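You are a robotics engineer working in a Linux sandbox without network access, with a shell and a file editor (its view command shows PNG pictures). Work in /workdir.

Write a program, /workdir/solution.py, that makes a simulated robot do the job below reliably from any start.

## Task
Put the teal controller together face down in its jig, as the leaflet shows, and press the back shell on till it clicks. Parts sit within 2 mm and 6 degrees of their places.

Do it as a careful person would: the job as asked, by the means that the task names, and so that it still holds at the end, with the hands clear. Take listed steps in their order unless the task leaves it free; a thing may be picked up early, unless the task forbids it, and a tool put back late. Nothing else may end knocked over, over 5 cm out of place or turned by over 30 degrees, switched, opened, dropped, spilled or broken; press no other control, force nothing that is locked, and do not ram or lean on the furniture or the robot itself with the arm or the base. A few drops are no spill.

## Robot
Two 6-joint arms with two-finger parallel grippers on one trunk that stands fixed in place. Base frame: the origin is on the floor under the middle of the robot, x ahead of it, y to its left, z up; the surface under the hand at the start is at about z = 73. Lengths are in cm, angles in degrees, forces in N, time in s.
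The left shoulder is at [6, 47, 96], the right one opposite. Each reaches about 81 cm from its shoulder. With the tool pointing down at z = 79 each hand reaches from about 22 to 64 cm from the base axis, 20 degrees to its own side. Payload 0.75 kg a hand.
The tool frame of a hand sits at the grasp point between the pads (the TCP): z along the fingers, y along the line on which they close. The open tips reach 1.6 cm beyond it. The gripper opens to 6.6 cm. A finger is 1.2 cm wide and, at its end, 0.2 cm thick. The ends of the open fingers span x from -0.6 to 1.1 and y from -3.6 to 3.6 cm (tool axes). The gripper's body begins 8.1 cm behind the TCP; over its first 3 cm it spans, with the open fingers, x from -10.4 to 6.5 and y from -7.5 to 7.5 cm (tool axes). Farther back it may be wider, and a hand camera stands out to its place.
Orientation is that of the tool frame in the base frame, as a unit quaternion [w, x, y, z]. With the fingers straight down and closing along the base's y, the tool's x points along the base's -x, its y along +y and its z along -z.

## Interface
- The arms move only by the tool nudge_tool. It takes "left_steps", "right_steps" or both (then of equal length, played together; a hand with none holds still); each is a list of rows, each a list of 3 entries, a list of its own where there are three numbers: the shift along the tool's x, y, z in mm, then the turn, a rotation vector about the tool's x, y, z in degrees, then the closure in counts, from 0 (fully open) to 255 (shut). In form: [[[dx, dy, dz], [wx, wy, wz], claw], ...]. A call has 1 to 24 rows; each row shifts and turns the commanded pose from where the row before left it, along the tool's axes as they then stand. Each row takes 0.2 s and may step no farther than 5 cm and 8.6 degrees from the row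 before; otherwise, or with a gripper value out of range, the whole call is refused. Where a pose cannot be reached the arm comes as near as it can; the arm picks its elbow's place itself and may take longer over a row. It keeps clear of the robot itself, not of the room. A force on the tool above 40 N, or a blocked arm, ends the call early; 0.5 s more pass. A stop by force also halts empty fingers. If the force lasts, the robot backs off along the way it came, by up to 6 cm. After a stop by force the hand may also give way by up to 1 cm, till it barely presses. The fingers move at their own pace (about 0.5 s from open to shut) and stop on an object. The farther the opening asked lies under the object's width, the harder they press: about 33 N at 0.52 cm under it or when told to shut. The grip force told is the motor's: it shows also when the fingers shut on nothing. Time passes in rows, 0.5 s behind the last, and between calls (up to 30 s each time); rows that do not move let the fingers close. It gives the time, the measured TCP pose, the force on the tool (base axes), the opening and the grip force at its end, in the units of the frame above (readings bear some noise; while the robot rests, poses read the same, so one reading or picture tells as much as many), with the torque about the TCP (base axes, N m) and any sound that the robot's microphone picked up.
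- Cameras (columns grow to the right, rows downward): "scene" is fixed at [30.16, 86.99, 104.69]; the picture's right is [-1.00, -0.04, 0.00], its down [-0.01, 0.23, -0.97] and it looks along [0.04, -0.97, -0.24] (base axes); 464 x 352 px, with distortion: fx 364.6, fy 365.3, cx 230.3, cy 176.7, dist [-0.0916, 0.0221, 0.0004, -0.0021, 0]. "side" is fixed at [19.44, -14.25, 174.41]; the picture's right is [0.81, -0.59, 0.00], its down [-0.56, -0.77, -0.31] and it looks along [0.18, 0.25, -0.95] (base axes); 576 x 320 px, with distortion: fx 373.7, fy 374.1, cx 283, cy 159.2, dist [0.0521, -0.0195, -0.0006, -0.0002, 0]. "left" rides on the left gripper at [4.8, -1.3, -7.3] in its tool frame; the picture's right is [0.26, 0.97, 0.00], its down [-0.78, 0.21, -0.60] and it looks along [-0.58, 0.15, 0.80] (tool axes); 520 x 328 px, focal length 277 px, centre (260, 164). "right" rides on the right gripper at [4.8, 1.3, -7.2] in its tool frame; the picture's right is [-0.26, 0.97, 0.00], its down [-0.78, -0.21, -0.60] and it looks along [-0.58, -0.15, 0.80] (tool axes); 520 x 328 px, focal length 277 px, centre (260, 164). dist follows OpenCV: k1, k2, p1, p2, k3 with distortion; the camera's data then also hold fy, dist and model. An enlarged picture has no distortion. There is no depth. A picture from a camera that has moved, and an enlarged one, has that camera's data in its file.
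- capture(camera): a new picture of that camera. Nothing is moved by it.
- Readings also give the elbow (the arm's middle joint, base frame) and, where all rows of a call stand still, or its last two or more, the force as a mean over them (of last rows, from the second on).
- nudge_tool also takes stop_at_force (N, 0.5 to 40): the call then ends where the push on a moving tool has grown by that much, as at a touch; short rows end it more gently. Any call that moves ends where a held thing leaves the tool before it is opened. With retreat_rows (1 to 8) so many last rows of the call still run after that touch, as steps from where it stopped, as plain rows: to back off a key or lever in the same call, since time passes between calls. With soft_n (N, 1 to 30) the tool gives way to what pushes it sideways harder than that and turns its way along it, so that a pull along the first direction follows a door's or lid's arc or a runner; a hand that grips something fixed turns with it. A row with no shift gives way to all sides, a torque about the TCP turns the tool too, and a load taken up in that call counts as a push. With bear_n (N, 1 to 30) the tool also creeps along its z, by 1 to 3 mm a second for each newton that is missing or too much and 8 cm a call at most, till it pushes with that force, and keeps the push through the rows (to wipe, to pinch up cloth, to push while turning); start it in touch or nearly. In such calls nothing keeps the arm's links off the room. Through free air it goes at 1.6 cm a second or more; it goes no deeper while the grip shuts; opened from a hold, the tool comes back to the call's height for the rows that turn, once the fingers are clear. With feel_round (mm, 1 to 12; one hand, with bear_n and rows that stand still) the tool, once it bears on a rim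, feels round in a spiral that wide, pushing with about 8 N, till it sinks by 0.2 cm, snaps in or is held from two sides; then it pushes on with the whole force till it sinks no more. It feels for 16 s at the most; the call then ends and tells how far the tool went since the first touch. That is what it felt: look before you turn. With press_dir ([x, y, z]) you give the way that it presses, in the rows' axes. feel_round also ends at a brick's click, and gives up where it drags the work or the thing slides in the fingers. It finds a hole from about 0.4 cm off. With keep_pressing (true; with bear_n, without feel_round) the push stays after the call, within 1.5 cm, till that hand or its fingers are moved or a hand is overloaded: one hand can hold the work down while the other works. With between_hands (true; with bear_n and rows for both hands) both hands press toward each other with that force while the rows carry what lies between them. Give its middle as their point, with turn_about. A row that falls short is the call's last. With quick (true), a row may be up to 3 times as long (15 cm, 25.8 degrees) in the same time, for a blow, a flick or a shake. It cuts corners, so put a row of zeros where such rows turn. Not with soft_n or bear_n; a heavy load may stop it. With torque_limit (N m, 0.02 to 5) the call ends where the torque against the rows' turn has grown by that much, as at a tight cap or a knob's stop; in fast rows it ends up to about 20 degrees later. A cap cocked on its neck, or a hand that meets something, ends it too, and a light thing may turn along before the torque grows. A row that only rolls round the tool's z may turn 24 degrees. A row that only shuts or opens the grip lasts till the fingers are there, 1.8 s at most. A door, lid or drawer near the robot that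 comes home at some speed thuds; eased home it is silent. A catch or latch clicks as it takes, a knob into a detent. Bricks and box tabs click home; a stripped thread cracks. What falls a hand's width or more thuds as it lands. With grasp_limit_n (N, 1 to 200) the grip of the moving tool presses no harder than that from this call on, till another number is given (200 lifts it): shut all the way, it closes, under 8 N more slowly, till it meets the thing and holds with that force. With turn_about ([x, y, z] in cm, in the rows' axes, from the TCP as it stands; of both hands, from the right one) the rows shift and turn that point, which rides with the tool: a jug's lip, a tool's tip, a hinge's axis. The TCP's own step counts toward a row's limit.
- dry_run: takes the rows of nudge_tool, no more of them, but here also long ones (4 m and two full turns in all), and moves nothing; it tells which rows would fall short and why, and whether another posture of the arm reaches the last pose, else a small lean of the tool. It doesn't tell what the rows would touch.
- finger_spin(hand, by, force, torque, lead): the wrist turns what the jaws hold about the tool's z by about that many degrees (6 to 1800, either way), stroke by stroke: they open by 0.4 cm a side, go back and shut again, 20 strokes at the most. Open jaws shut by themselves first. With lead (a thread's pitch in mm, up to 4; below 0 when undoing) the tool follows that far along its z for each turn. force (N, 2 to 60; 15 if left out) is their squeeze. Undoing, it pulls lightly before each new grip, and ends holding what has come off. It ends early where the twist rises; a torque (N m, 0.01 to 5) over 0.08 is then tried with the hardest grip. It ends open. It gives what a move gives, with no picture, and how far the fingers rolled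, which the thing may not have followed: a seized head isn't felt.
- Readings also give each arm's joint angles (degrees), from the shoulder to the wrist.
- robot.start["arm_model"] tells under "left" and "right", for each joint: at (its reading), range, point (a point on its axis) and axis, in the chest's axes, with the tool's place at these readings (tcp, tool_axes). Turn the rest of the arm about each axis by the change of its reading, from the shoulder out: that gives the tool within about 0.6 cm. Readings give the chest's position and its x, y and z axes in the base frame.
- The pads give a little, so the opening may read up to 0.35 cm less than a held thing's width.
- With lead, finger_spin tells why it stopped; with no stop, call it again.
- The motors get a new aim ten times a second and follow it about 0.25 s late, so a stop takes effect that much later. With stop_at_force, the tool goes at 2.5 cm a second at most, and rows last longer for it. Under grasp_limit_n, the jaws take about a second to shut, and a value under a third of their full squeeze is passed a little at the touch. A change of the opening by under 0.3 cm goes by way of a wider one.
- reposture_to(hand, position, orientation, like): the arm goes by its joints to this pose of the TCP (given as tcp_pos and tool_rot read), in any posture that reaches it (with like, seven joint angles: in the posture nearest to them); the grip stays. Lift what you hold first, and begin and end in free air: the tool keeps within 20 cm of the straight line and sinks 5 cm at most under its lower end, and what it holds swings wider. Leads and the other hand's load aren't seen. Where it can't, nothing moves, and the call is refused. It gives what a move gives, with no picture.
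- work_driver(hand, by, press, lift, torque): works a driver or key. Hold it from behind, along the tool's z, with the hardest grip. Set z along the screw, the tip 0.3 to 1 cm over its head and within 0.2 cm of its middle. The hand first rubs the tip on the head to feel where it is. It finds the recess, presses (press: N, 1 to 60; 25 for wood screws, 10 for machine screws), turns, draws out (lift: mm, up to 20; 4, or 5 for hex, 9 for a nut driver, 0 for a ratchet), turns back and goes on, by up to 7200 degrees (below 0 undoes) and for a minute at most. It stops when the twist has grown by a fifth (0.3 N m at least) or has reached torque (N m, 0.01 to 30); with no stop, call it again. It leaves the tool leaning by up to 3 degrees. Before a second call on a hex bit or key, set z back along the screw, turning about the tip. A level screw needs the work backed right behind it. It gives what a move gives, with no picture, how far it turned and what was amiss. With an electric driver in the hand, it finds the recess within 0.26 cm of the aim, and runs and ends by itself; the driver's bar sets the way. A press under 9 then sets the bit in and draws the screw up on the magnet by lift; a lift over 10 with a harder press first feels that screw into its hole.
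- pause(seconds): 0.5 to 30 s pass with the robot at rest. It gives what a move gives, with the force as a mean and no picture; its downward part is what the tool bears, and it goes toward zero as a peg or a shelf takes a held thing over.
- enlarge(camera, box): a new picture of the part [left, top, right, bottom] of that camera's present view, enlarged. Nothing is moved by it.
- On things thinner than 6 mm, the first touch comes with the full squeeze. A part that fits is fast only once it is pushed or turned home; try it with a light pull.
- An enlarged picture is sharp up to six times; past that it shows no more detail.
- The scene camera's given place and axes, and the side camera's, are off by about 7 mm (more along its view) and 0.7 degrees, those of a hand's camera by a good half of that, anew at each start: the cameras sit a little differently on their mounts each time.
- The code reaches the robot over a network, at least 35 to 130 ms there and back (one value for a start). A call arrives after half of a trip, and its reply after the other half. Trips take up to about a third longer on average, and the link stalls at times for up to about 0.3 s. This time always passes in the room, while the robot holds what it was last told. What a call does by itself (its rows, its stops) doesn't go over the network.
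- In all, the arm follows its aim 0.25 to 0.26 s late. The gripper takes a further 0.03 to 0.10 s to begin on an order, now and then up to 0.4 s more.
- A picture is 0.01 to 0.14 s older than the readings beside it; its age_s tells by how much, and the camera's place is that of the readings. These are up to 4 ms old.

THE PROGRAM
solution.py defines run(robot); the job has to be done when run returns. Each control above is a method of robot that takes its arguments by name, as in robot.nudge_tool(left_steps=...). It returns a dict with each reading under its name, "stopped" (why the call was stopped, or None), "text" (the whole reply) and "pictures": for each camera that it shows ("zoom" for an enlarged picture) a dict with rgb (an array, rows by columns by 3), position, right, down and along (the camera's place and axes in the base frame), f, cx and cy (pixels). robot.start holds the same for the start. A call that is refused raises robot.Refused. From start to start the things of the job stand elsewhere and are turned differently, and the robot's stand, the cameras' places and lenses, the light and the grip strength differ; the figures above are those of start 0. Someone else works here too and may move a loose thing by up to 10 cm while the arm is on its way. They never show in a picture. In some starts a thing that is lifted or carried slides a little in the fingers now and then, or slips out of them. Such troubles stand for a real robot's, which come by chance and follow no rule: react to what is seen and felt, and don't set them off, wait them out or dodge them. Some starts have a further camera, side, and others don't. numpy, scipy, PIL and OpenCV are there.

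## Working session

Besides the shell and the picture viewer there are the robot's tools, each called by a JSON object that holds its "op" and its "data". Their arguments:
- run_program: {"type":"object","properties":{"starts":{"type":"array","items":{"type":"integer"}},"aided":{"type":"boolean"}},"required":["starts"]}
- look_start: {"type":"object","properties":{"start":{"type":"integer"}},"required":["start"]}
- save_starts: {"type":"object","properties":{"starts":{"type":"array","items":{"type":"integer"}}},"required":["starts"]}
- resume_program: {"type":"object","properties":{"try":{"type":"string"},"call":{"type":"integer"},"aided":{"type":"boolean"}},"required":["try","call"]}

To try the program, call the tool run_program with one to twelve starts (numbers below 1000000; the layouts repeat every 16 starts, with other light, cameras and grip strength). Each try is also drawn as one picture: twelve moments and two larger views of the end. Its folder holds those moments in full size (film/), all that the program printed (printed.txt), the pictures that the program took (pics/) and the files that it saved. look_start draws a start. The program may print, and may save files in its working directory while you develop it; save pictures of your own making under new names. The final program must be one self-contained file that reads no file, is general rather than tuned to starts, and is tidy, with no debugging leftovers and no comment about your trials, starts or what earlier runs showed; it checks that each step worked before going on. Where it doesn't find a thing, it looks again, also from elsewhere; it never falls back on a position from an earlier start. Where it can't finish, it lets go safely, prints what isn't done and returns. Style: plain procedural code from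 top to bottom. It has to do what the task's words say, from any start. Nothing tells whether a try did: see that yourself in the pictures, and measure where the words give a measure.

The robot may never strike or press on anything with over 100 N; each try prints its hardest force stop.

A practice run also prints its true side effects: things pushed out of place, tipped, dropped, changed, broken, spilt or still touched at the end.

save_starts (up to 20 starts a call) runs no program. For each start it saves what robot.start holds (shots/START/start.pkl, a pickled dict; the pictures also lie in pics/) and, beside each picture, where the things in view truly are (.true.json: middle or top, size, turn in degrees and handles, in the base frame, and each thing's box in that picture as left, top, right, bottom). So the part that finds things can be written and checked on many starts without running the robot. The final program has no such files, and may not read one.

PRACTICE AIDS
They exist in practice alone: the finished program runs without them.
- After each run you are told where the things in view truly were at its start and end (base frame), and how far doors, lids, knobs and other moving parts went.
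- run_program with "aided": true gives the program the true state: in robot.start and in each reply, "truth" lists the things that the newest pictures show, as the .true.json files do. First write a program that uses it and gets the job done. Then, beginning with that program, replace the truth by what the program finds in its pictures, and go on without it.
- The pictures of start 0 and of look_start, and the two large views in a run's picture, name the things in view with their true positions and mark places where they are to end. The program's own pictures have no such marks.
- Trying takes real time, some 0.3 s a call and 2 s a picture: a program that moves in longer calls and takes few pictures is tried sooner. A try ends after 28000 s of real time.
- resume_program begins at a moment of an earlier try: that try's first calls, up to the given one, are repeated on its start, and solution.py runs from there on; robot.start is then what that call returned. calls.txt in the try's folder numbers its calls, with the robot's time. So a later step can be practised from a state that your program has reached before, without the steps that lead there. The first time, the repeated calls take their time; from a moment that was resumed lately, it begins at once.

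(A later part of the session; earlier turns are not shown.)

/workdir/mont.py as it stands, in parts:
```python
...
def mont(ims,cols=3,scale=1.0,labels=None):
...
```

View /workdir/runs/051_start171/film.png

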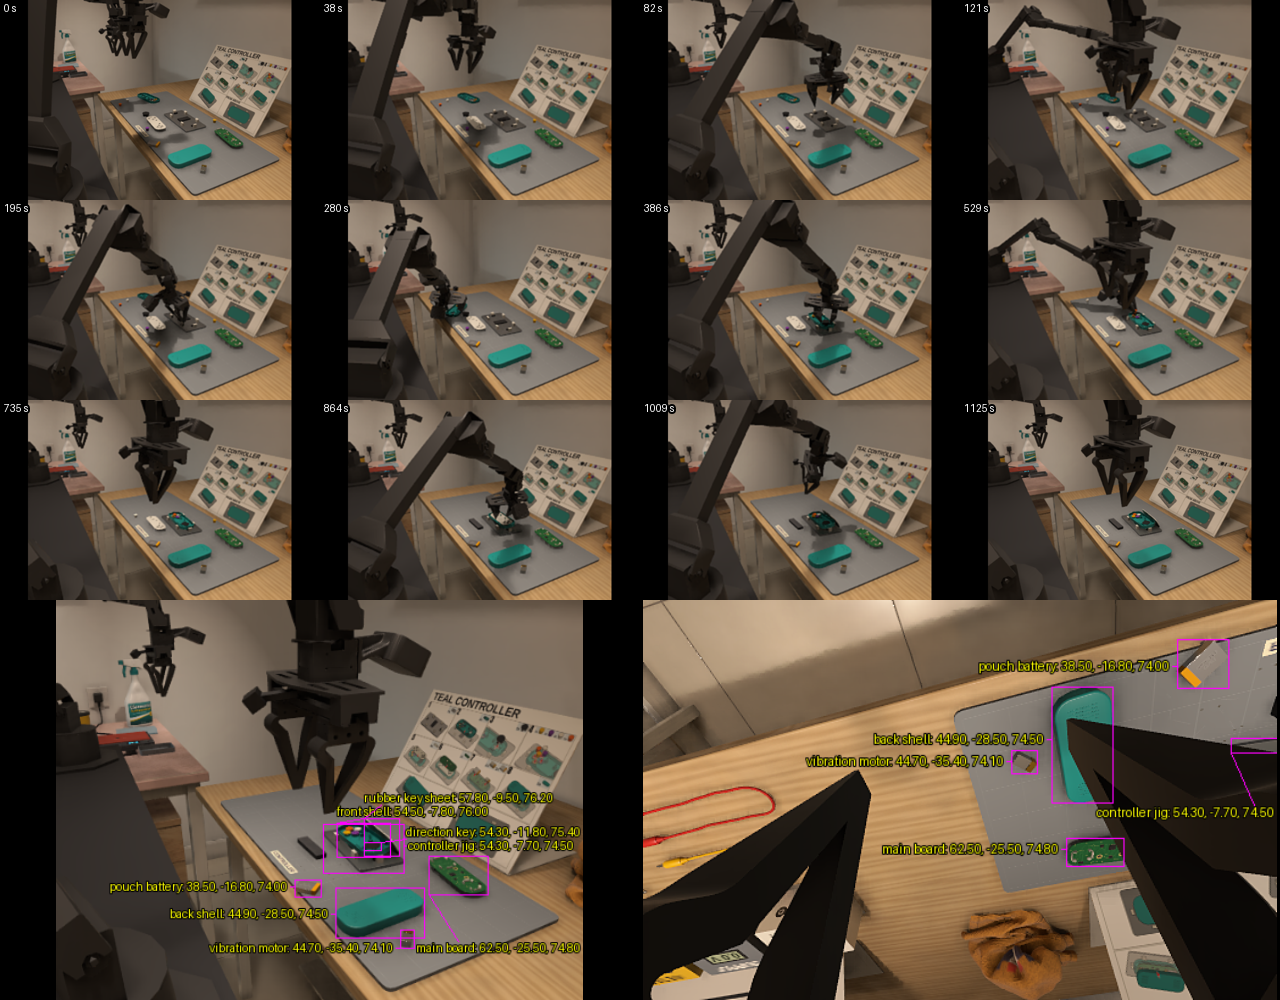

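View /workdir/runs/051_start170/film.png

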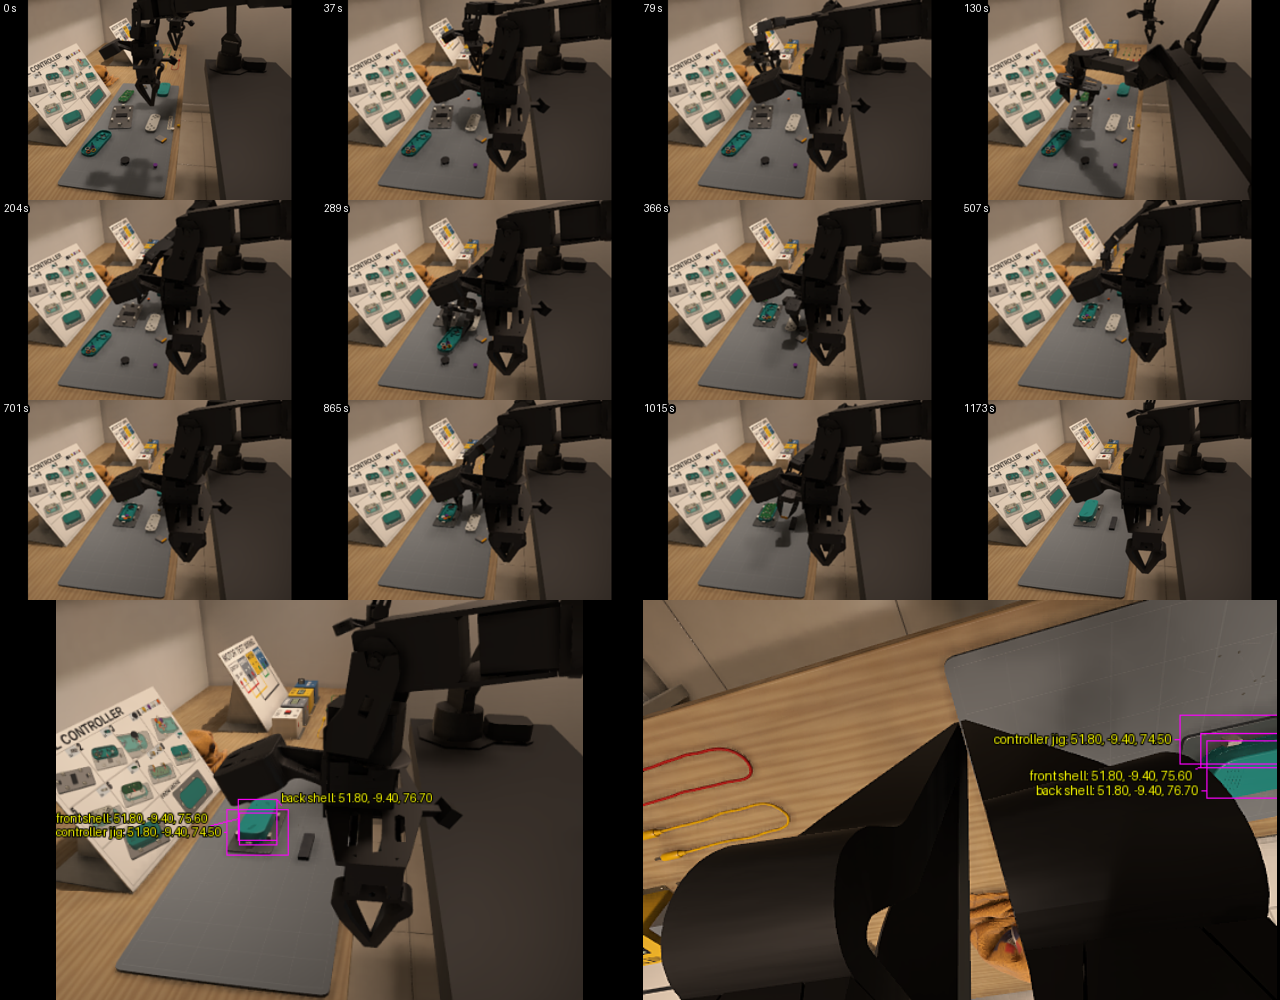

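```bash
cd /workdir; ls runs/051_start171/pics | wc -l; ls runs/051_start171/pics | tail -150 | tr '\n' ' '; echo; grep -n "enlarge\|capture" runs/051_start171/calls.txt | tail -130 | cut -d: -f2 | tr '\n' ';'; cat runs/051_start171/printed.txt; cat mont.py
```

```text
478
681_right.json 681_right.png 683_right.json 683_right.png 685_right.json 685_right.png 687_right.json 687_right.png 690_right.json 690_right.png 692_right.json 692_right.png 693_zoom.json 693_zoom.png 694_zoom.json 694_zoom.png 696_right.json 696_right.png 697_zoom.json 697_zoom.png 698_zoom.json 698_zoom.png 701_left.json 701_left.png 702_zoom.json 702_zoom.png 703_zoom.json 703_zoom.png 706_right.json 706_right.png 707_zoom.json 707_zoom.png 708_zoom.json 708_zoom.png 710_right.json 710_right.png 711_zoom.json 711_zoom.png 712_zoom.json 712_zoom.png 715_left.json 715_left.png 716_zoom.json 716_zoom.png 717_zoom.json 717_zoom.png 721_right.json 721_right.png 722_zoom.json 722_zoom.png 723_zoom.json 723_zoom.png 725_right.json 725_right.png 726_zoom.json 726_zoom.png 727_zoom.json 727_zoom.png 728_zoom.json 728_zoom.png 729_zoom.json 729_zoom.png 730_zoom.json 730_zoom.png 731_zoom.json 731_zoom.png 733_right.json 733_right.png 734_zoom.json 734_zoom.png 735_zoom.json 735_zoom.png 736_zoom.json 736_zoom.png 737_zoom.json 737_zoom.png 738_zoom.json 738_zoom.png 739_zoom.json 739_zoom.png 742_left.json 742_left.png 744_left.json 744_left.png 746_left.json 746_left.png 748_left.json 748_left.png 750_left.json 750_left.png 752_left.json 752_left.png 754_left.json 754_left.png 757_right.json 757_right.png 759_right.json 759_right.png 761_right.json 761_right.png 763_right.json 763_right.png 766_right.json 766_right.png 768_right.json 768_right.png 770_right.json 770_right.png 772_right.json 772_right.png 773_zoom.json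 773_zoom.png 774_zoom.json 774_zoom.png 776_right.json 776_right.png 777_zoom.json 777_zoom.png 778_zoom.json 778_zoom.png 781_left.json 781_left.png 782_zoom.json 782_zoom.png 783_zoom.json 783_zoom.png 786_right.json 786_right.png 787_zoom.json 787_zoom.png 788_zoom.json 788_zoom.png 790_right.json 790_right.png 791_zoom.json 791_zoom.png 792_zoom.json 792_zoom.png 795_left.json 795_left.png 796_zoom.json 796_zoom.png 797_zoom.json 797_zoom.png 800_right.json 800_right.png 801_zoom.json 801_zoom.png 802_zoom.json 802_zoom.png 
470 744.0 s enlarge;473 746.1 s enlarge;480 753.0 s enlarge;482 757.0 s enlarge;483 757.2 s capture;487 761.7 s enlarge;491 764.5 s enlarge;497 771.8 s capture;498 772.1 s enlarge;503 790.7 s enlarge;506 792.9 s enlarge;514 800.2 s enlarge;516 804.8 s enlarge;517 805.1 s enlarge;521 809.1 s enlarge;525 812.2 s enlarge;531 820.0 s enlarge;532 820.4 s enlarge;536 834.5 s enlarge;539 836.7 s capture;546 843.2 s capture;548 847.5 s capture;549 847.8 s enlarge;553 851.7 s capture;557 854.5 s capture;566 870.8 s enlarge;567 871.2 s enlarge;569 875.6 s enlarge;570 876.0 s enlarge;572 879.1 s enlarge;575 881.5 s enlarge;587 892.1 s capture;592 899.3 s capture;593 899.9 s enlarge;594 900.3 s enlarge;595 901.1 s enlarge;596 901.5 s enlarge;597 902.2 s enlarge;598 902.5 s enlarge;600 906.4 s capture;601 907.1 s enlarge;602 907.4 s enlarge;603 908.4 s enlarge;604 908.7 s enlarge;605 909.7 s enlarge;606 910.1 s enlarge;610 921.6 s capture;612 924.7 s capture;614 926.7 s capture;616 928.6 s capture;618 932.0 s capture;620 933.9 s capture;622 936.6 s capture;625 943.5 s capture;627 946.6 s capture;629 948.6 s capture;631 950.5 s capture;633 953.9 s capture;635 955.7 s capture;637 958.5 s capture;639 964.4 s capture;640 964.5 s enlarge;641 964.9 s enlarge;643 968.0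 s capture;644 968.2 s enlarge;645 968.5 s enlarge;648 977.5 s capture;649 977.7 s enlarge;650 978.1 s enlarge;653 987.3 s capture;654 987.4 s enlarge;655 987.8 s enlarge;657 992.0 s capture;658 992.1 s enlarge;659 992.5 s enlarge;662 1000.7 s capture;663 1000.9 s enlarge;664 1001.2 s enlarge;667 1009.2 s capture;668 1009.3 s enlarge;669 1009.6 s enlarge;671 1012.1 s capture;672 1012.8 s enlarge;673 1013.1 s enlarge;674 1014.0 s enlarge;675 1014.3 s enlarge;676 1015.1 s enlarge;677 1015.5 s enlarge;679 1020.2 s capture;680 1020.8 s enlarge;681 1021.1 s enlarge;682 1022.0 s enlarge;683 1022.4 s enlarge;684 1023.5 s enlarge;685 1023.7 s enlarge;688 1032.5 s capture;690 1035.7 s capture;692 1037.7 s capture;694 1039.7 s capture;696 1043.0 s capture;698 1044.8 s capture;700 1047.5 s capture;703 1054.5 s capture;705 1057.6 s capture;707 1059.6 s capture;709 1061.5 s capture;711 1064.9 s capture;713 1066.7 s capture;715 1069.4 s capture;717 1075.3 s capture;718 1075.4 s enlarge;719 1075.8 s enlarge;721 1078.7 s capture;722 1078.8 s enlarge;723 1079.1 s enlarge;726 1088.8 s capture;727 1088.9 s enlarge;728 1089.2 s enlarge;731 1098.5 s capture;732 1098.6 s enlarge;733 1098.9 s enlarge;735 1102.6 s capture;736 1102.7 s enlarge;737 1103.0 s enlarge;740 1112.0 s capture;741 1112.1 s enlarge;742 1112.4 s enlarge;745 1120.3 s capture;746 1120.5 s enlarge;747 1120.8 s enlarge;Not done: the back shell hasn't clicked home. Parts that aren't in: sheet, board, battery, motor, back
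import sys,cv2,numpy as np
def mont(ims,cols=3,scale=1.0,labels=None):
    ims=[cv2.imread(i) if isinstance(i,str) else i for i in ims]
    ims=[cv2.resize(i,None,fx=scale,fy=scale,interpolation=cv2.INTER_CUBIC if scale>1 else cv2.INTER_AREA) if scale!=1 else i for i in ims]
    h=max(i.shape[0] for i in ims);w=max(i.shape[1] for i in ims)
    rows=(len(ims)+cols-1)//cols
    out=np.zeros((rows*h,cols*w,3),np.uint8)
    for k,i in enumerate(ims):
        if i.ndim==2: i=cv2.cvtColor(i,cv2.COLOR_GRAY2BGR)
        y,x=k//cols*h,k%cols*w
        out[y:y+i.shape[0],x:x+i.shape[1]]=i
        if labels: cv2.putText(out,str(labels[k]),(x+3,y+12),0,0.42,(0,255,255),1)
    return out
if __name__=='__main__':
    o,c,s=sys.argv[1],int(sys.argv[2]),float(sys.argv[3])
    fs=sys.argv[4:]
    cv2.imwrite(o,mont(fs,c,s,[f.split('/')[-3][-10:]+'/'+f.split('/')[-1][:-4] if f.count('/')>1 else f for f in fs]))
```

```bash
cd /workdir; python3 - <<'E'
import glob,re
from mont import mont
import cv2,numpy as np
calls=[l.split() for l in open('runs/051_start171/calls.txt') if 'enlarge' in l or 'capture' in l]
fs=sorted(glob.glob('runs/051_start171/pics/*.png'))
print(len(calls),len(fs),fs[:6])
fs=fs[-len(calls):]
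sel=[(c,f) for c,f in zip(calls,fs) if 531<=int(c[0])<=602]
g=lambda f:(255*(cv2.imread(f)/255)**.7).astype('u1')
print([(c[0],c[1],f[-13:]) for c,f in sel])
sel=[s for s in sel if int(s[0][0]) in (532,536,546,549,553,557,566,567,569,570,572,575,587,592,600,601)]
cv2.imwrite('v/a.png',mont([g(f) for c,f in sel],4,.75,['c%s %ss'%(c[0],c[1]) for c,f in sel]))
E
sed -n 553,595p runs/051_start171/calls.txt | tr '\n' ';'
```

```text
235 239 ['runs/051_start171/pics/000_left.png', 'runs/051_start171/pics/000_right.png', 'runs/051_start171/pics/000_scene.png', 'runs/051_start171/pics/000_side.png', 'runs/051_start171/pics/004_left.png', 'runs/051_start171/pics/006_left.png']
[('531', '820.0', '/581_zoom.png'), ('532', '820.4', '/582_zoom.png'), ('536', '834.5', '/586_zoom.png'), ('539', '836.7', '589_right.png'), ('546', '843.2', '596_right.png'), ('548', '847.5', '598_right.png'), ('549', '847.8', '/599_zoom.png'), ('553', '851.7', '603_right.png'), ('557', '854.5', '607_right.png'), ('566', '870.8', '/617_zoom.png'), ('567', '871.2', '/618_zoom.png'), ('569', '875.6', '/620_zoom.png'), ('570', '876.0', '/621_zoom.png'), ('572', '879.1', '/623_zoom.png'), ('575', '881.5', '/626_zoom.png'), ('587', '892.1', '638_right.png'), ('592', '899.3', '643_right.png'), ('593', '899.9', '/644_zoom.png'), ('594', '900.3', '/645_zoom.png'), ('595', '901.1', '/646_zoom.png'), ('596', '901.5', '/647_zoom.png'), ('597', '902.2', '/648_zoom.png'), ('598', '902.5', '/649_zoom.png'), ('600', '906.4', '651_right.png'), ('601', '907.1', '/652_zoom.png'), ('602', '907.4', '/653_zoom.png')]
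553 851.7 s capture;554 852.6 s nudge_tool;555 853.4 s nudge_tool;556 854.4 s nudge_tool;557 854.5 s capture;558 855.9 s nudge_tool;559 857.1 s nudge_tool;560 862.8 s nudge_tool;561 864.3 s nudge_tool;562 865.3 s nudge_tool;563 866.4 s nudge_tool;564 868.0 s nudge_tool;565 870.6 s nudge_tool;566 870.8 s enlarge;567 871.2 s enlarge;568 875.5 s nudge_tool;569 875.6 s enlarge;570 876.0 s enlarge;571 879.0 s nudge_tool;572 879.1 s enlarge;573 880.4 s nudge_tool;574 881.4 s nudge_tool;575 881.5 s enlarge;576 882.8 s nudge_tool;577 883.6 s nudge_tool;578 884.4 s nudge_tool;579 885.2 s nudge_tool;580 886.1 s nudge_tool;581 886.9 s nudge_tool;582 887.7 s nudge_tool;583 888.5 s nudge_tool;584 889.3 s nudge_tool;585 890.6 s nudge_tool;586 892.0 s nudge_tool;587 892.1 s capture;588 894.5 s nudge_tool;589 895.9 s nudge_tool;590 897.7 s nudge_tool;591 899.2 s nudge_tool;592 899.3 s capture;593 899.9 s enlarge;594 900.3 s enlarge;595 901.1 s enlarge;
```

View /workdir/v/a.png

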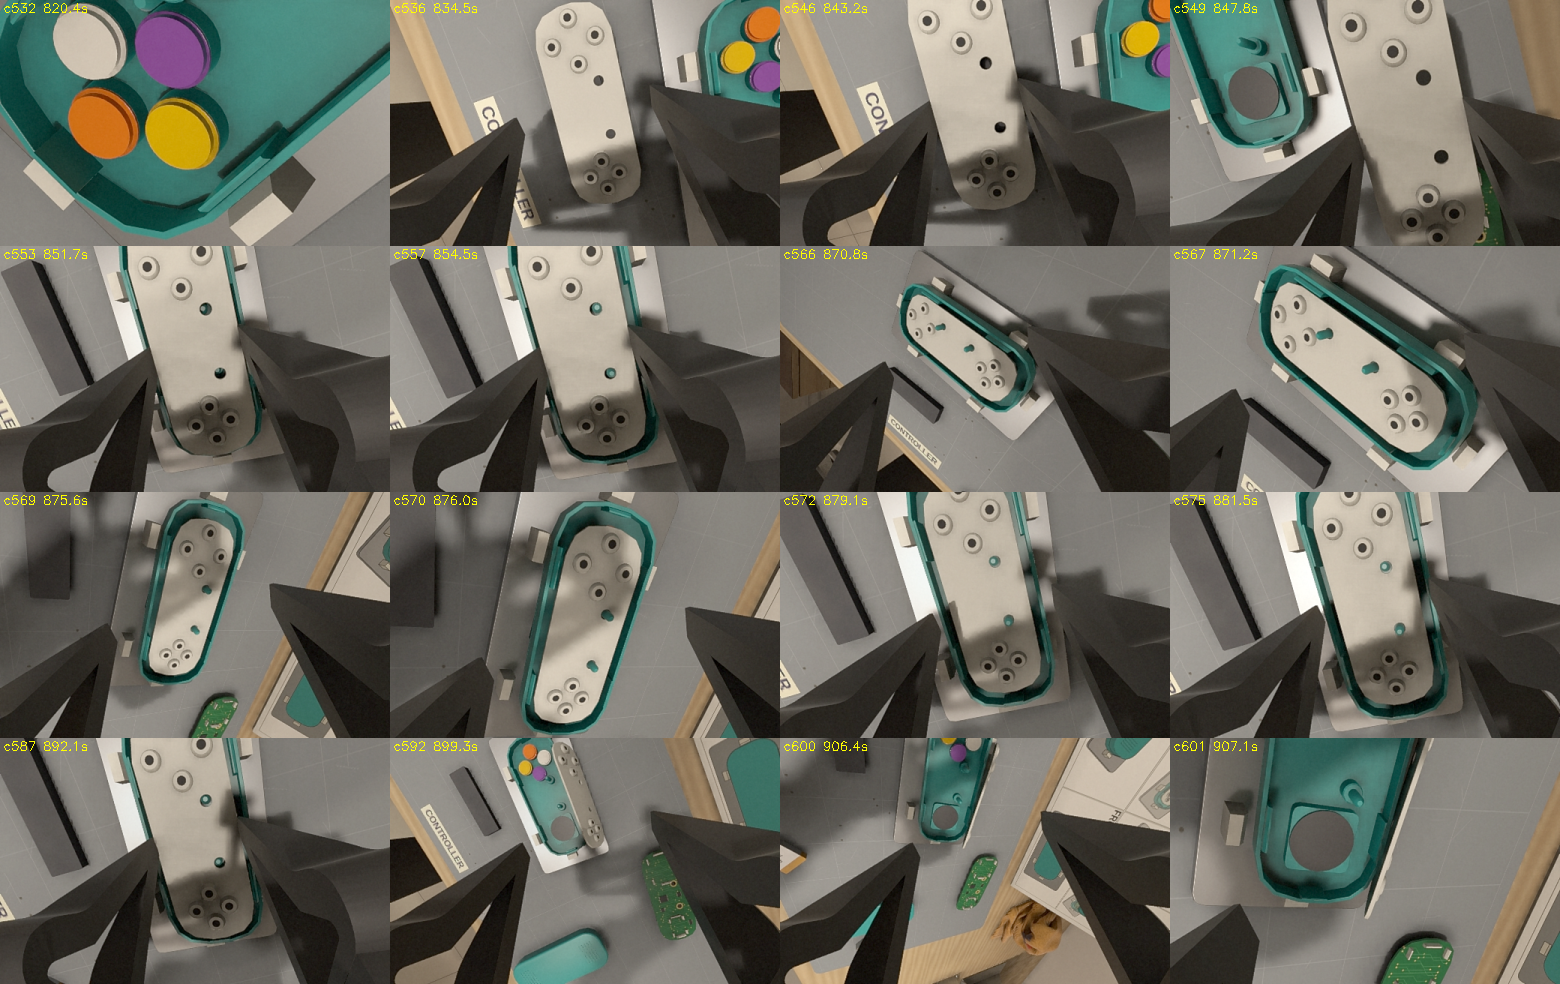

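```bash
cd /workdir; grep -h -B2 -A3 "WEDGED" runs/04[7-9]*/log.txt runs/050*/log.txt | cut -c1-150 | head -120; python3 - <<'E'
import glob
for f in sorted(glob.glob('/workdir/runs/051*/calls.txt')):
    c=[l.split() for l in open(f)]
    print(f[-18:-10],[(a[0],round(float(a[1])-float(b[1]),1)) for a,b,n in zip(c[1:],c,c[2:]) if float(a[1])-float(b[1])>4 and b[3]=='nudge_tool' and a[3]=='nudge_tool' and n[3]=='nudge_tool' and int(a[0])>80][:20])
E
python3 - <<'E'
import cv2,glob,numpy as np
g=lambda f:(255*(cv2.imread(f)/255)**.7).astype('u1')
d='/workdir/runs/051_start171/'
a=g(glob.glob(d+'film/*864*')[0]); print(a.shape)
h,w=a.shape[:2]
a=cv2.resize(a[int(h*.35):int(h*.8),int(w*.35):int(w*.85)],(780,492),interpolation=cv2.INTER_CUBIC)
r=lambda f:cv2.resize(g(d+'pics/'+f),(780,492),interpolation=cv2.INTER_CUBIC)
cv2.imwrite('/workdir/v/a.png',np.vstack([np.hstack([a,r('607_right.png')]),np.hstack([r('618_zoom.png'),r('621_zoom.png')])]))
E
```

```text
 633.1 c411 down [ 0.11  0.07 -0.38] [-4.6 -5.2  6.5]
 633.1 c411 feel True
 634.9 c412 WEDGED 0 2.00 1.66 0.1 [50.91 -7.18 76.87]
 636.5 c414 pre #8 pinch [-2.62 -0.12  2.25] open 1.36 [1.6 0.9 0.6] {'front': ([51.9, -9.2, 75.6], -91.0, 0), 'purple': ([52.0, -6.4, 74.9], 137.0, 0
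 638.4 c416 lifted #9 pinch [-2.54 -0.22  2.35] open 1.54 [ 3.6  4.6 -0.4] {'front': ([51.9, -9.1, 75.6], -90.0, 0), 'purple': ([51.9, -6.4, 74.9], 13
 639.9 c417 OPENED 1 2.35 2.32 0.1 [50.68 -6.99 77.06]
--
 776.1 c488 down [-0.06 -0.14 -0.32] [ 3.7  3.2 -5.2]
 776.1 c488 feel True
 777.5 c489 WEDGED 0 5.04 4.85 0.0 [ 53.53 -14.1   77.43]
 778.4 c491 pre #3 pinch [0.24 0.   2.68] open 4.85 [ 7.9  5.8 -4.6] {'front': ([54.1, -12.7, 75.9], -90.0, 3), 'purple': ([54.1, -10.0, 75.2], 85.0, 
 780.3 c493 lifted #4 pinch [ 0.28 -0.1   3.07] open 4.85 [ 5.1  3.2 -4.5] {'front': ([54.0, -12.7, 76.2], -90.0, 3), 'purple': ([54.0, -10.0, 75.6], 
 786.0 c494 WEDGED 1 5.75 4.92 0.0 [ 53.53 -14.12  77.94]
 787.6 c496 pre #5 pinch [ 0.29 -0.05  3.22] open 4.81 [ 4.5  4.4 -2.9] {'front': ([54.1, -12.7, 75.6], -91.0, 0), 'purple': ([54.2, -9.9, 74.9], 84.0
 788.8 c498 lifted #6 pinch [ 0.34 -0.06  3.52] open 4.81 [ 4.3  3.1 -4.3] {'front': ([54.1, -12.7, 75.6], -91.0, 0), 'purple': ([54.2, -9.9, 74.9], 8
 789.9 c499 OPENED 2 5.75 5.7 0.1 [ 53.54 -14.22  78.28]
--
 738.9 c446 down [-0.11 -0.12 -0.69] [ 4.6  3.8 -4. ]
 740.7 c447 OPENED 4.67 4.63 [53.62 -8.81 77.13]
 747.5 c449 WEDGED 5.35 4.87 [53.57 -8.86 77.47]
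 751.0 c452 OPENED 5.35 5.37 [53.64 -8.86 78.21]
 755.5 c455 see#99 under [-0.02 -0.04 -0.08 -0.11  0.4  -0.15] seen 0.81 share 0.95
 755.5 c456 see#100 sheet r r0.4 q 0.96 seen 0.87 paint 1.00 share 0.98 next 0.96 [53.63 -7.73 75.56] yaw -90.3 tilt 0.4 err [-0.17 -0.13] yaw -0.3 ti
--
 733.5 c475 down [-0.12 -0.13 -0.7 ] [12.7  9.2 -5.6]
 735.7 c476 OPENED 4.67 4.62 [52.   -6.76 77.12]
 743.1 c478 WEDGED 5.35 4.9 [52.02 -6.78 77.24]
 747.1 c481 OPENED 5.35 5.33 [51.91 -7.07 77.48]
 751.5 c484 see#99 under [-0.02 -0.03 -0.12 -0.    0.57 -0.14] seen 0.81 share 0.93
 751.5 c485 see#100 sheet r r0.4 q 0.96 seen 0.87 paint 1.00 share 0.98 next 0.96 [52.03 -5.57 75.54] yaw -90.3 tilt 0.3 err [0.23 0.43] yaw 0.7 tilt(
start160 [('90', 5.5), ('109', 5.5), ('118', 5.5), ('193', 5.5), ('207', 5.4), ('302', 5.5), ('363', 6.5), ('383', 6.2), ('384', 5.5), ('393', 5.5), ('395', 5.6), ('486', 4.9)]
start161 [('148', 5.3), ('278', 5.3), ('308', 5.4), ('343', 5.5), ('361', 6.0), ('362', 5.5), ('371', 5.5), ('373', 5.5), ('386', 5.6), ('409', 5.4), ('424', 5.3), ('483', 5.4)]
start162 [('89', 5.6), ('102', 5.9), ('111', 7.7), ('112', 5.4), ('149', 5.4), ('185', 6.5), ('194', 4.8), ('287', 6.4), ('296', 4.3), ('297', 5.4), ('313', 5.3), ('314', 5.4), ('340', 5.4), ('363', 5.5), ('365', 5.4), ('378', 5.4), ('400', 5.3), ('429', 4.8), ('430', 5.4), ('533', 5.3)]
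start163 [('87', 6.0), ('88', 5.4), ('97', 9.1), ('99', 5.5), ('123', 8.0), ('124', 5.4), ('246', 6.6), ('247', 5.5), ('256', 5.5), ('314', 5.4), ('341', 5.4), ('388', 5.4), ('412', 5.5), ('449', 5.4), ('638', 5.4)]
start167 [('93', 8.3), ('94', 5.4), ('106', 5.4), ('107', 5.4), ('162', 5.6), ('226', 5.4), ('246', 5.3), ('247', 5.4), ('328', 5.4), ('348', 5.4), ('539', 5.4)]
start168 [('85', 6.6), ('94', 8.6), ('95', 5.4), ('107', 6.0), ('108', 5.4), ('117', 7.4), ('118', 5.4), ('130', 5.4), ('131', 5.5), ('175', 4.3), ('223', 5.4), ('248', 5.4), ('314', 5.4), ('315', 5.4), ('382', 6.2), ('383', 5.4), ('410', 5.4), ('411', 5.4), ('434', 5.4), ('479', 5.3)]
start170 [('87', 5.4), ('122', 7.9), ('123', 5.4), ('159', 5.4), ('184', 4.7), ('234', 6.5), ('235', 5.4), ('244', 5.6), ('246', 5.4), ('264', 5.4), ('287', 5.4), ('336', 5.5), ('337', 5.4), ('360', 5.4), ('445', 5.4), ('510', 6.8), ('511', 5.4), ('535', 5.4), ('556', 5.4), ('636', 5.4)]
start171 [('88', 5.4), ('101', 6.1), ('102', 5.4), ('111', 8.6), ('113', 5.5), ('125', 5.4), ('126', 5.4), ('210', 6.5), ('269', 5.4), ('377', 4.6), ('378', 5.6), ('437', 6.3), ('446', 4.9), ('447', 5.6), ('462', 5.5), ('468', 5.5), ('500', 5.4), ('501', 5.5), ('534', 5.4), ('560', 5.7)]
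start172 [('112', 6.8), ('121', 4.5), ('296', 5.4), ('453', 4.8)]
start173 [('96', 7.4), ('97', 5.4), ('182', 5.3), ('198', 5.5), ('259', 6.4), ('260', 5.4), ('347', 5.5), ('348', 5.3), ('397', 5.4), ('439', 4.5), ('440', 5.4), ('454', 5.3), ('455', 5.5), ('495', 6.4), ('504', 4.5), ('505', 5.4), ('521', 5.3), ('522', 5.4), ('547', 5.3), ('622', 5.3)]
start174 [('125', 4.3), ('126', 5.5), ('199', 5.5), ('215', 5.4), ('216', 5.5), ('236', 5.4), ('297', 5.5), ('324', 5.4), ('336', 5.5), ('360', 5.5), ('446', 5.5), ('459', 6.1), ('468', 4.8), ('469', 5.5), ('525', 5.5), ('583', 5.5), ('615', 5.5)]
start175 [('106', 5.4), ('220', 5.3), ('305', 5.4), ('419', 5.9), ('420', 5.5), ('429', 5.4), ('431', 5.4), ('538', 5.5)]
(400, 640, 3)
```

View /workdir/v/a.png

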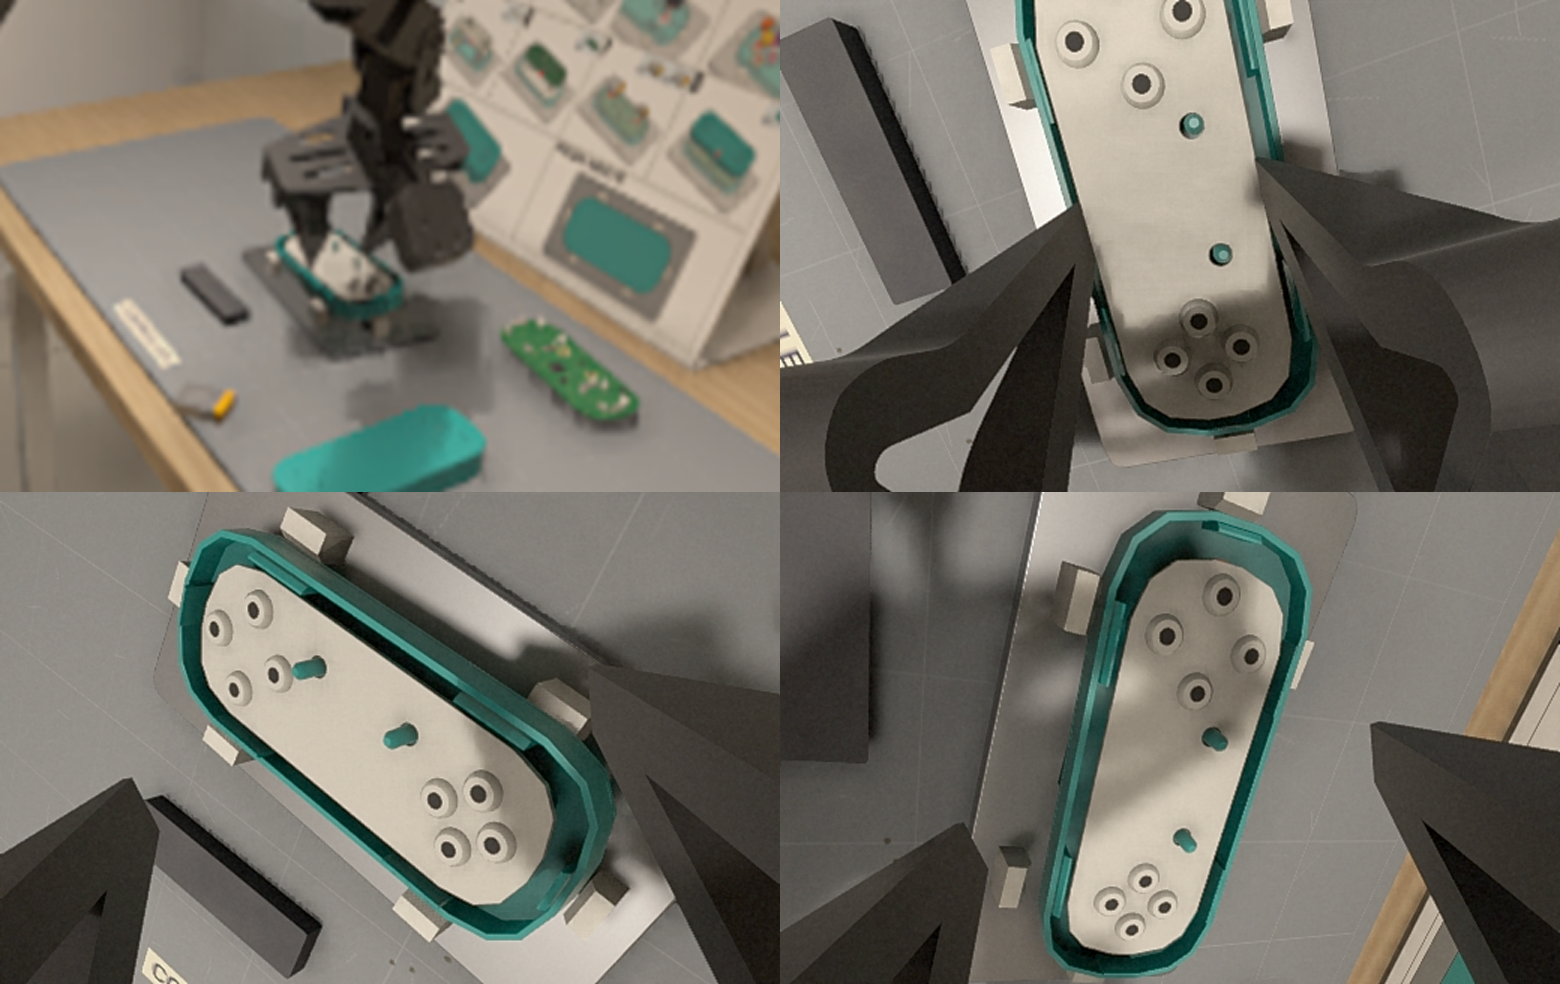

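```bash
cd /workdir; python3 - <<'E'
import glob,re
for f in sorted(glob.glob('runs/04[56]*/log.txt')+glob.glob('runs/050*/log.txt')):
    name=None; out=[]
    for l in open(f):
        w=l.split()
        if len(w)<4 or w[0]=='#': continue
        if w[2]=='PLAN': name=w[3]; lean=w[7] if len(w)>7 else ''; hand=w[5][0]; wd=w[8] if len(w)>8 else ''
        if name in ('sheet','board'):
            z=lambda: re.findall(r'\[([^\]]*)\]',l)[0].split()[2]
            if w[2]=='before': out.append('\n   %s %s%s w%s bef %s'%(name,hand,lean,wd,z()))
            if w[2] in('after','rubbed','further','down'): out.append('%s(%s) %s'%(w[2][:4],w[1],z()))
            if w[2]=='seen' : out.append('seen(%s) %s'%(w[1],z()))
            if w[2] in('OPENED','WEDGED'): out.append('%s %s>%s z%s'%(w[2][0],w[3],w[4],z()))
    print(f[5:17],' '.join(out))
E
```

```text
045_start81/ 
   sheet l15 w4.4 bef 0.34 afte(c280) -0.38 seen(c281) -0.36 down(c281) -0.36 
   board l40 w4.1 bef 0.36 afte(c318) -0.35 seen(c319) -0.35 down(c319) -0.35
045_start82/ 
   sheet r25 w4.4 bef 0.35 afte(c469) -0.5 seen(c470) -0.51 down(c471) -0.45 
   board r25 w4.8 bef 0.35 afte(c495) -0.47 seen(c496) -0.48 down(c497) -0.25
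045_start83/ 
   sheet r25 w4.4 bef 0.37 afte(c473) -0.03 rubb(c474) -0.29 furt(c475) -0.14 furt(c476) -0.14 
   sheet r25 w4.4 bef 0.3 afte(c480) 0.08 rubb(c481) -0.25 furt(c482) -0.19 furt(c483) -0.04 
   sheet r25 w4.4 bef 0.36 afte(c488) -0. rubb(c489) -0.24 furt(c490) -0.16 furt(c491) -0.12 
   sheet r25 w4.4 bef 0.35 afte(c497) 0.14 rubb(c498) -0.4 seen(c499) -0.42 down(c499) -0.42 
   board r25 w4.8 bef 0.33 afte(c529) 0.18 rubb(c530) -0.26 furt(c531) -0.25 furt(c532) -0.25 
   board r25 w4.8 bef 0.39 afte(c538) 0. rubb(c539) -0.46 seen(c540) -0.5 down(c542) -0.17
045_start86/ 
   sheet l25 w4.4 bef 0.32 afte(c343) -0.05 rubb(c344) -0.4 seen(c345) -0.41 down(c345) -0.41 
   board l15 w4.1 bef 0.33 afte(c405) -0.33 seen(c406) -0.33 down(c406) -0.33
045_start88/ 
   sheet r25 w4.4 bef 0.49 afte(c435) -0.87 seen(c436) -0.87 down(c439) -0.66 
   board r25 w4.8 bef 0.24 afte(c471) -0.58 seen(c472) -0.57 down(c473) -0.25
045_start90/ 
045_start91/ 
   sheet r20 w4.4 bef 0.28 afte(c530) -0.2 furt(c531) -0.17 furt(c532) -0.21 
   sheet r20 w4.4 bef 0.27 afte(c535) 0.03 rubb(c536) -0.3 furt(c537) -0.26 furt(c538) -0.28 seen(c539) -0.24 down(c542) -0.26 
   board r25 w4.8 bef 0.37 afte(c570) -0.33 seen(c571) -0.36 down(c573) -0.24
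045_start92/ 
   sheet l15 w4.4 bef 0.36 afte(c343) -0.38 seen(c344) -0.44 down(c344) -0.44 
   board r25 w4.8 bef 0.25 afte(c372) -0.22 furt(c373) -0.33 seen(c374) -0.35 down(c374) -0.35
045_start93/ 
   sheet r15 w4.4 bef 0.3 afte(c527) -0.35 seen(c528) -0.38 down(c528) -0.38 
   board r15 w4.8 bef 0.29 afte(c557) -0.25 furt(c558) -0.28 furt(c559) -0.35 seen(c560) -0.4 down(c562) -0.21
045_start94/ 
   sheet r30 w4.4 bef 0.24 afte(c334) -0.06 rubb(c335) -0.44 seen(c336) -0.45 down(c336) -0.45 
   board r30 w4.8 bef 0.27 afte(c370) -0.11 rubb(c371) -0.46 seen(c372) -0.49 down(c375) -0.37
045_start95/ 
   sheet r35 w4.4 bef 0.4 afte(c323) -0.13 furt(c324) -0.19 furt(c325) -0.58 seen(c326) -0.59 down(c329) -0.47 
   board r35 w4.8 bef 0.28 afte(c354) -0.3 furt(c355) -0.31 furt(c356) -0.26 
   board r35 w4.8 bef 0.34 afte(c363) -0.35 seen(c364) -0.37 down(c366) -0.19
045_start99/ 
   sheet r25 w4.4 bef 0.35 afte(c461) -0.22 furt(c462) -0.37 seen(c463) -0.38 down(c463) -0.38 
   board r25 w4.8 bef 0.41 afte(c489) -0.55 seen(c490) -0.57 down(c493) -0.32
046_start128 
   sheet l15 w4.4 bef 0.29 afte(c301) -0.11 rubb(c302) -0.53 seen(c303) -0.53 down(c305) -0.45 
   board r30 w4.8 bef 0.21 afte(c336) -0.05 rubb(c337) -0.22 furt(c338) -0.12 furt(c339) -0.15 
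   board r30 w4.8 bef 0.35 afte(c346) 0.01 rubb(c347) -0.41 seen(c348) -0.41 down(c350) -0.36
046_start130 
   sheet r25 w4.4 bef 0.34 afte(c563) -0.64 seen(c564) -0.64 down(c567) -0.62 
   board r25 w4.8 bef 0.39 afte(c596) -0.49 seen(c597) -0.53 down(c599) -0.24
046_start131 
   sheet r25 w4.4 bef 0.24 afte(c462) 0.26 rubb(c463) 0.25 
   sheet r25 w4.4 bef 0.32 afte(c471) -0.54 seen(c472) -0.55 down(c475) -0.45 
   board r25 w4.8 bef 0.33 afte(c506) -0.01 rubb(c507) -0.05 
   board r25 w4.8 bef 0.35 afte(c519) -0.04 rubb(c520) -0.17 furt(c521) -0.27 furt(c522) -0.25 
   board r25 w4.8 bef 0.4 afte(c527) -0.03 rubb(c528) -0.38 seen(c529) -0.4 down(c530) -0.19
046_start132 
   sheet r15 w4.4 bef 0.37 afte(c305) -0.29 furt(c306) -0.46 seen(c307) -0.44 down(c307) -0.44 
   board r15 w4.8 bef 0.43 afte(c338) -0.53 seen(c339) -0.53 down(c342) -0.39
046_start133 
   sheet r15 w4.4 bef 0.18 afte(c331) -0.34 seen(c332) -0.36 down(c332) -0.36 
   board r15 w4.8 bef 0.28 afte(c360) 0.05 rubb(c361) -0.25 furt(c362) -0.24 furt(c363) -0.24 
   board r15 w4.8 bef 0.31 afte(c371) 0.09 rubb(c372) -0.33 seen(c373) -0.34 down(c373) -0.34
046_start135 
   sheet r20 w4.4 bef 0.34 afte(c396) -0.28 furt(c397) -0.4 seen(c398) -0.4 down(c398) -0.4 
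   sheet r30 w4.4 bef 0.18 afte(c910) -0.1 rubb(c911) -0.53 seen(c912) -0.55 down(c913) -0.46 
   board r15 w4.8 bef 0.41 afte(c945) -0.32 seen(c946) -0.33 down(c946) -0.33
046_start137 
   sheet r15 w4.4 bef 0.23 afte(c322) -0.36 seen(c323) -0.4 down(c323) -0.4 
   board r15 w4.8 bef 0.31 afte(c353) -0.34 seen(c354) -0.35 down(c354) -0.35
046_start138 
   sheet r15 w4.4 bef 0.22 afte(c588) -0.36 seen(c589) -0.4 down(c589) -0.4 
   board r15 w4.8 bef 0.37 afte(c617) -0.41 seen(c618) -0.4 down(c619) -0.22
046_start139 
   sheet r15 w4.4 bef 0.25 afte(c453) -0.05 rubb(c454) -0.44 seen(c455) -0.47 down(c455) -0.47 
   board r20 w4.8 bef 0.36 afte(c485) -0.29 furt(c486) -0.39 seen(c487) -0.37 down(c488) -0.32
046_start142 
   sheet r30 w4.4 bef 0.15 afte(c336) -0.03 rubb(c337) -0.45 seen(c338) -0.49 down(c339) -0.33 
   board r30 w4.8 bef 0.29 afte(c368) 0.07 rubb(c369) -0.18 furt(c370) -0.15 furt(c371) -0.14 
   board r30 w4.8 bef 0.4 afte(c375) 0.02 rubb(c376) -0.52 seen(c377) -0.55 down(c380) -0.23
046_start67/ 
   sheet r25 w4.4 bef 0.29 afte(c456) -0.37 seen(c457) -0.4 down(c457) -0.4 
   board r25 w4.8 bef 0.26 afte(c483) -0.13 furt(c484) -0.34 seen(c485) -0.34 down(c485) -0.34
046_start90/ 
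050_start135 
   sheet r15 w4.4 bef 0.3 afte(c333) -0.4 seen(c334) -0.44 down(c334) -0.44 O 4.66>4.7 z77.51 O 5.35>5.38 z78.26 
   board r15 w4.8 bef 0.34 afte(c361) -0.15 furt(c362) -0.36 seen(c363) -0.35 down(c363) -0.35 O 5.06>5.0 z77.59 O 5.75>5.71 z78.19
050_start145 
   sheet l15 w4.4 bef 0.23 afte(c304) -0.36 seen(c305) -0.32 down(c305) -0.32 O 4.67>4.63 z77.69 O 5.35>5.33 z78.32 
   board l45 w4.1 bef 0.27 afte(c338) -0.22 furt(c339) -0.41 seen(c340) -0.37 down(c342) -0.23 O 4.30>4.26 z78.18 O 5.05>5.06 z78.94
050_start146 
   sheet r25 w4.4 bef 0.39 afte(c442) -0.76 seen(c443) -0.78 down(c446) -0.69 O 4.67>4.63 z77.13 W 5.35>4.87 z77.47 O 5.35>5.37 z78.21 
   board r25 w4.8 bef 0.24 afte(c481) -0.17 furt(c482) -0.5 seen(c483) -0.48 down(c484) -0.19 O 5.04>5.02 z77.71 O 5.75>5.72 z78.
050_start147 
   sheet r25 w4.4 bef 0.44 afte(c471) -0.74 seen(c472) -0.72 down(c475) -0.7 O 4.67>4.62 z77.12 W 5.35>4.9 z77.24 O 5.35>5.33 z77.48 
   board r25 w4.8 bef 0.43 afte(c510) -0.55 seen(c511) -0.57 down(c514) -0.28 O 5.04>5.02 z77.62 O 5.75>5.71 z78.05
050_start150 
   sheet l25 w4.4 bef 0.28 afte(c348) -0.31 furt(c349) -0.42 seen(c350) -0.41 down(c350) -0.41 O 4.66>5.11 z77.59 O 5.35>5.4 z77.95 
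   board l15 w4.1 bef 0.35 afte(c411) -0.53 seen(c412) -0.56 down(c415) -0.14 O 4.30>4.25 z77.99 O 5.05>5.08 z78.49
050_start152 
   sheet r25 w4.4 bef 0.26 afte(c382) -0.41 seen(c383) -0.42 down(c383) -0.42 O 4.67>4.96 z77.44 O 5.35>5.36 z77.85 
   board r25 w4.8 bef 0.26 afte(c414) -0.49 seen(c415) -0.5 down(c416) -0.21 O 5.04>5.1 z77.77 O 5.75>5.8 z78.17
050_start154 
   sheet r15 w4.4 bef 0.4 afte(c572) 0.31 rubb(c573) 0.29 
   sheet r15 w4.4 bef 0.25 afte(c584) 0.23 rubb(c585) -0.27 furt(c586) -0.17 furt(c587) -0.25 
   sheet r15 w4.4 bef 0.21 afte(c592) 0.16 rubb(c593) -0.16 furt(c594) -0.06 
   sheet r15 w4.4 bef 0.36 afte(c601) -0.16 furt(c602) -0.34 seen(c603) -0.35 down(c603) -0.35 O 4.66>4.61 z77.52 O 5.35>5.31 z78.26 
   board r15 w4.8 bef 0.35 afte(c634) -0.46 seen(c635) -0.46 down(c637) -0.32 O 5.04>4.99 z77.69 O 5.75>5.71 z78.32
050_start155 
050_start156 
   sheet l15 w4.4 bef 0.29 afte(c307) -0.34 seen(c308) -0.39 down(c308) -0.39 O 4.66>4.62 z77.58 O 5.35>5.32 z77.92 
   board r25 w4.8 bef 0.33 afte(c346) -0.26 furt(c347) -0.47 seen(c348) -0.46 down(c351) -0.39 O 5.08>5.04 z77.55 O 5.75>5.74 z77.87
050_start157 
   sheet r15 w4.4 bef 0.23 afte(c464) -0.04 rubb(c465) -0.34 seen(c466) -0.33 down(c466) -0.33 O 4.67>4.62 z77.55 O 5.35>5.32 z78.29 
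   board r15 w4.8 bef 0.37 afte(c499) -0.43 seen(c500) -0.42 down(c501) -0.31 O 5.04>5.01 z77.73 O 5.75>5.71 z78.01
050_start158 
   sheet r30 w4.4 bef 0.41 afte(c356) -0.59 seen(c357) -0.6 down(c360) -0.63 O 4.71>4.67 z77.2 O 5.35>5.37 z77.35 
   board r30 w4.8 bef 0.34 afte(c392) -0.57 seen(c393) -0.55 down(c396) -0.42 O 5.10>5.12 z77.43 O 5.75>5.72 z77.84
050_start159 
   sheet r35 w4.4 bef 0.26 afte(c394) -0.4 seen(c395) -0.42 down(c395) -0.42 O 4.72>5.1 z77.4 O 5.35>5.33 z77.43 
   board r35 w4.8 bef 0.26 afte(c429) 0.16 rubb(c430) -0.25 furt(c431) -0.1 furt(c432) -0.11 
   board r35 w4.8 bef 0.31 afte(c439) 0.21 rubb(c440) -0.18 furt(c441) -0.18 furt(c442) -0.18 
   board r35 w4.8 bef 0.34 afte(c446) 0.12 rubb(c447) -0.29 furt(c448) -0.19 furt(c449) -0.18 
   board r35 w4.8 bef 0.23 afte(c455) 0.05 rubb(c456) -0.24 furt(c457) -0.27 furt(c458) -0.17 
   board r35 w4.8 bef 0.25 afte(c469) -0.11 rubb(c470) -0.39 seen(c471) -0.42 down(c474) -0.36 O 5.09>5.15 z77.38 O 5.75>5.75 z78.05
```

{"op": "save_starts", "data": {"starts": [171]}}

```text
shots/171: start.pkl, pics/000_scene.true.json, pics/000_right.true.json, pics/000_left.true.json, pics/000_side.true.json
```

```bash
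cd /workdir; cat runs/051_start171/pics/607_right.json; echo; cat runs/051_start171/pics/618_zoom.json; echo; cat res.sh; cat stub.py; sed -n 536,560p runs/051_start171/calls.txt | tr '\n' ';'
```

```text
{"position": [54.75, -7.27, 86.23], "right": [0.9507, -0.3092, -0.0235], "down": [-0.3008, -0.938, 0.1725], "along": [-0.0754, -0.1569, -0.9848], "f": 276.7, "cx": 260.0, "cy": 164.0, "age_s": 0.038}
{"position": [61.19, -16.16, 91.74], "right": [0.3782, -0.7535, -0.5377], "down": [-0.8015, -0.5572, 0.217], "along": [-0.4632, 0.3489, -0.8147], "f": 490.5, "cx": 236.1, "cy": 234.0, "age_s": 0.027}
#!/bin/bash
# res.sh rundir call : exp.py that resumes there
cat > /workdir/exp.py <<X
def experiment(robot):
    restore(robot,'/workdir/runs/$1/cp$2.pkl')
    carry_on(robot)
X
import glob
for _f in sorted(glob.glob('/workdir/src/[a-y]_*.py'))+['/workdir/harness.py']+glob.glob('/workdir/exp.py'): exec(compile(open(_f).read(),_f,'exec'))
536 834.5 s enlarge;537 835.8 s nudge_tool;538 836.6 s nudge_tool;539 836.7 s capture;540 837.8 s nudge_tool;541 838.6 s nudge_tool;542 839.4 s nudge_tool;543 840.3 s nudge_tool;544 841.9 s nudge_tool;545 843.1 s nudge_tool;546 843.2 s capture;547 847.3 s nudge_tool;548 847.5 s capture;549 847.8 s enlarge;550 850.0 s nudge_tool;551 850.8 s nudge_tool;552 851.6 s nudge_tool;553 851.7 s capture;554 852.6 s nudge_tool;555 853.4 s nudge_tool;556 854.4 s nudge_tool;557 854.5 s capture;558 855.9 s nudge_tool;559 857.1 s nudge_tool;560 862.8 s nudge_tool;
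```

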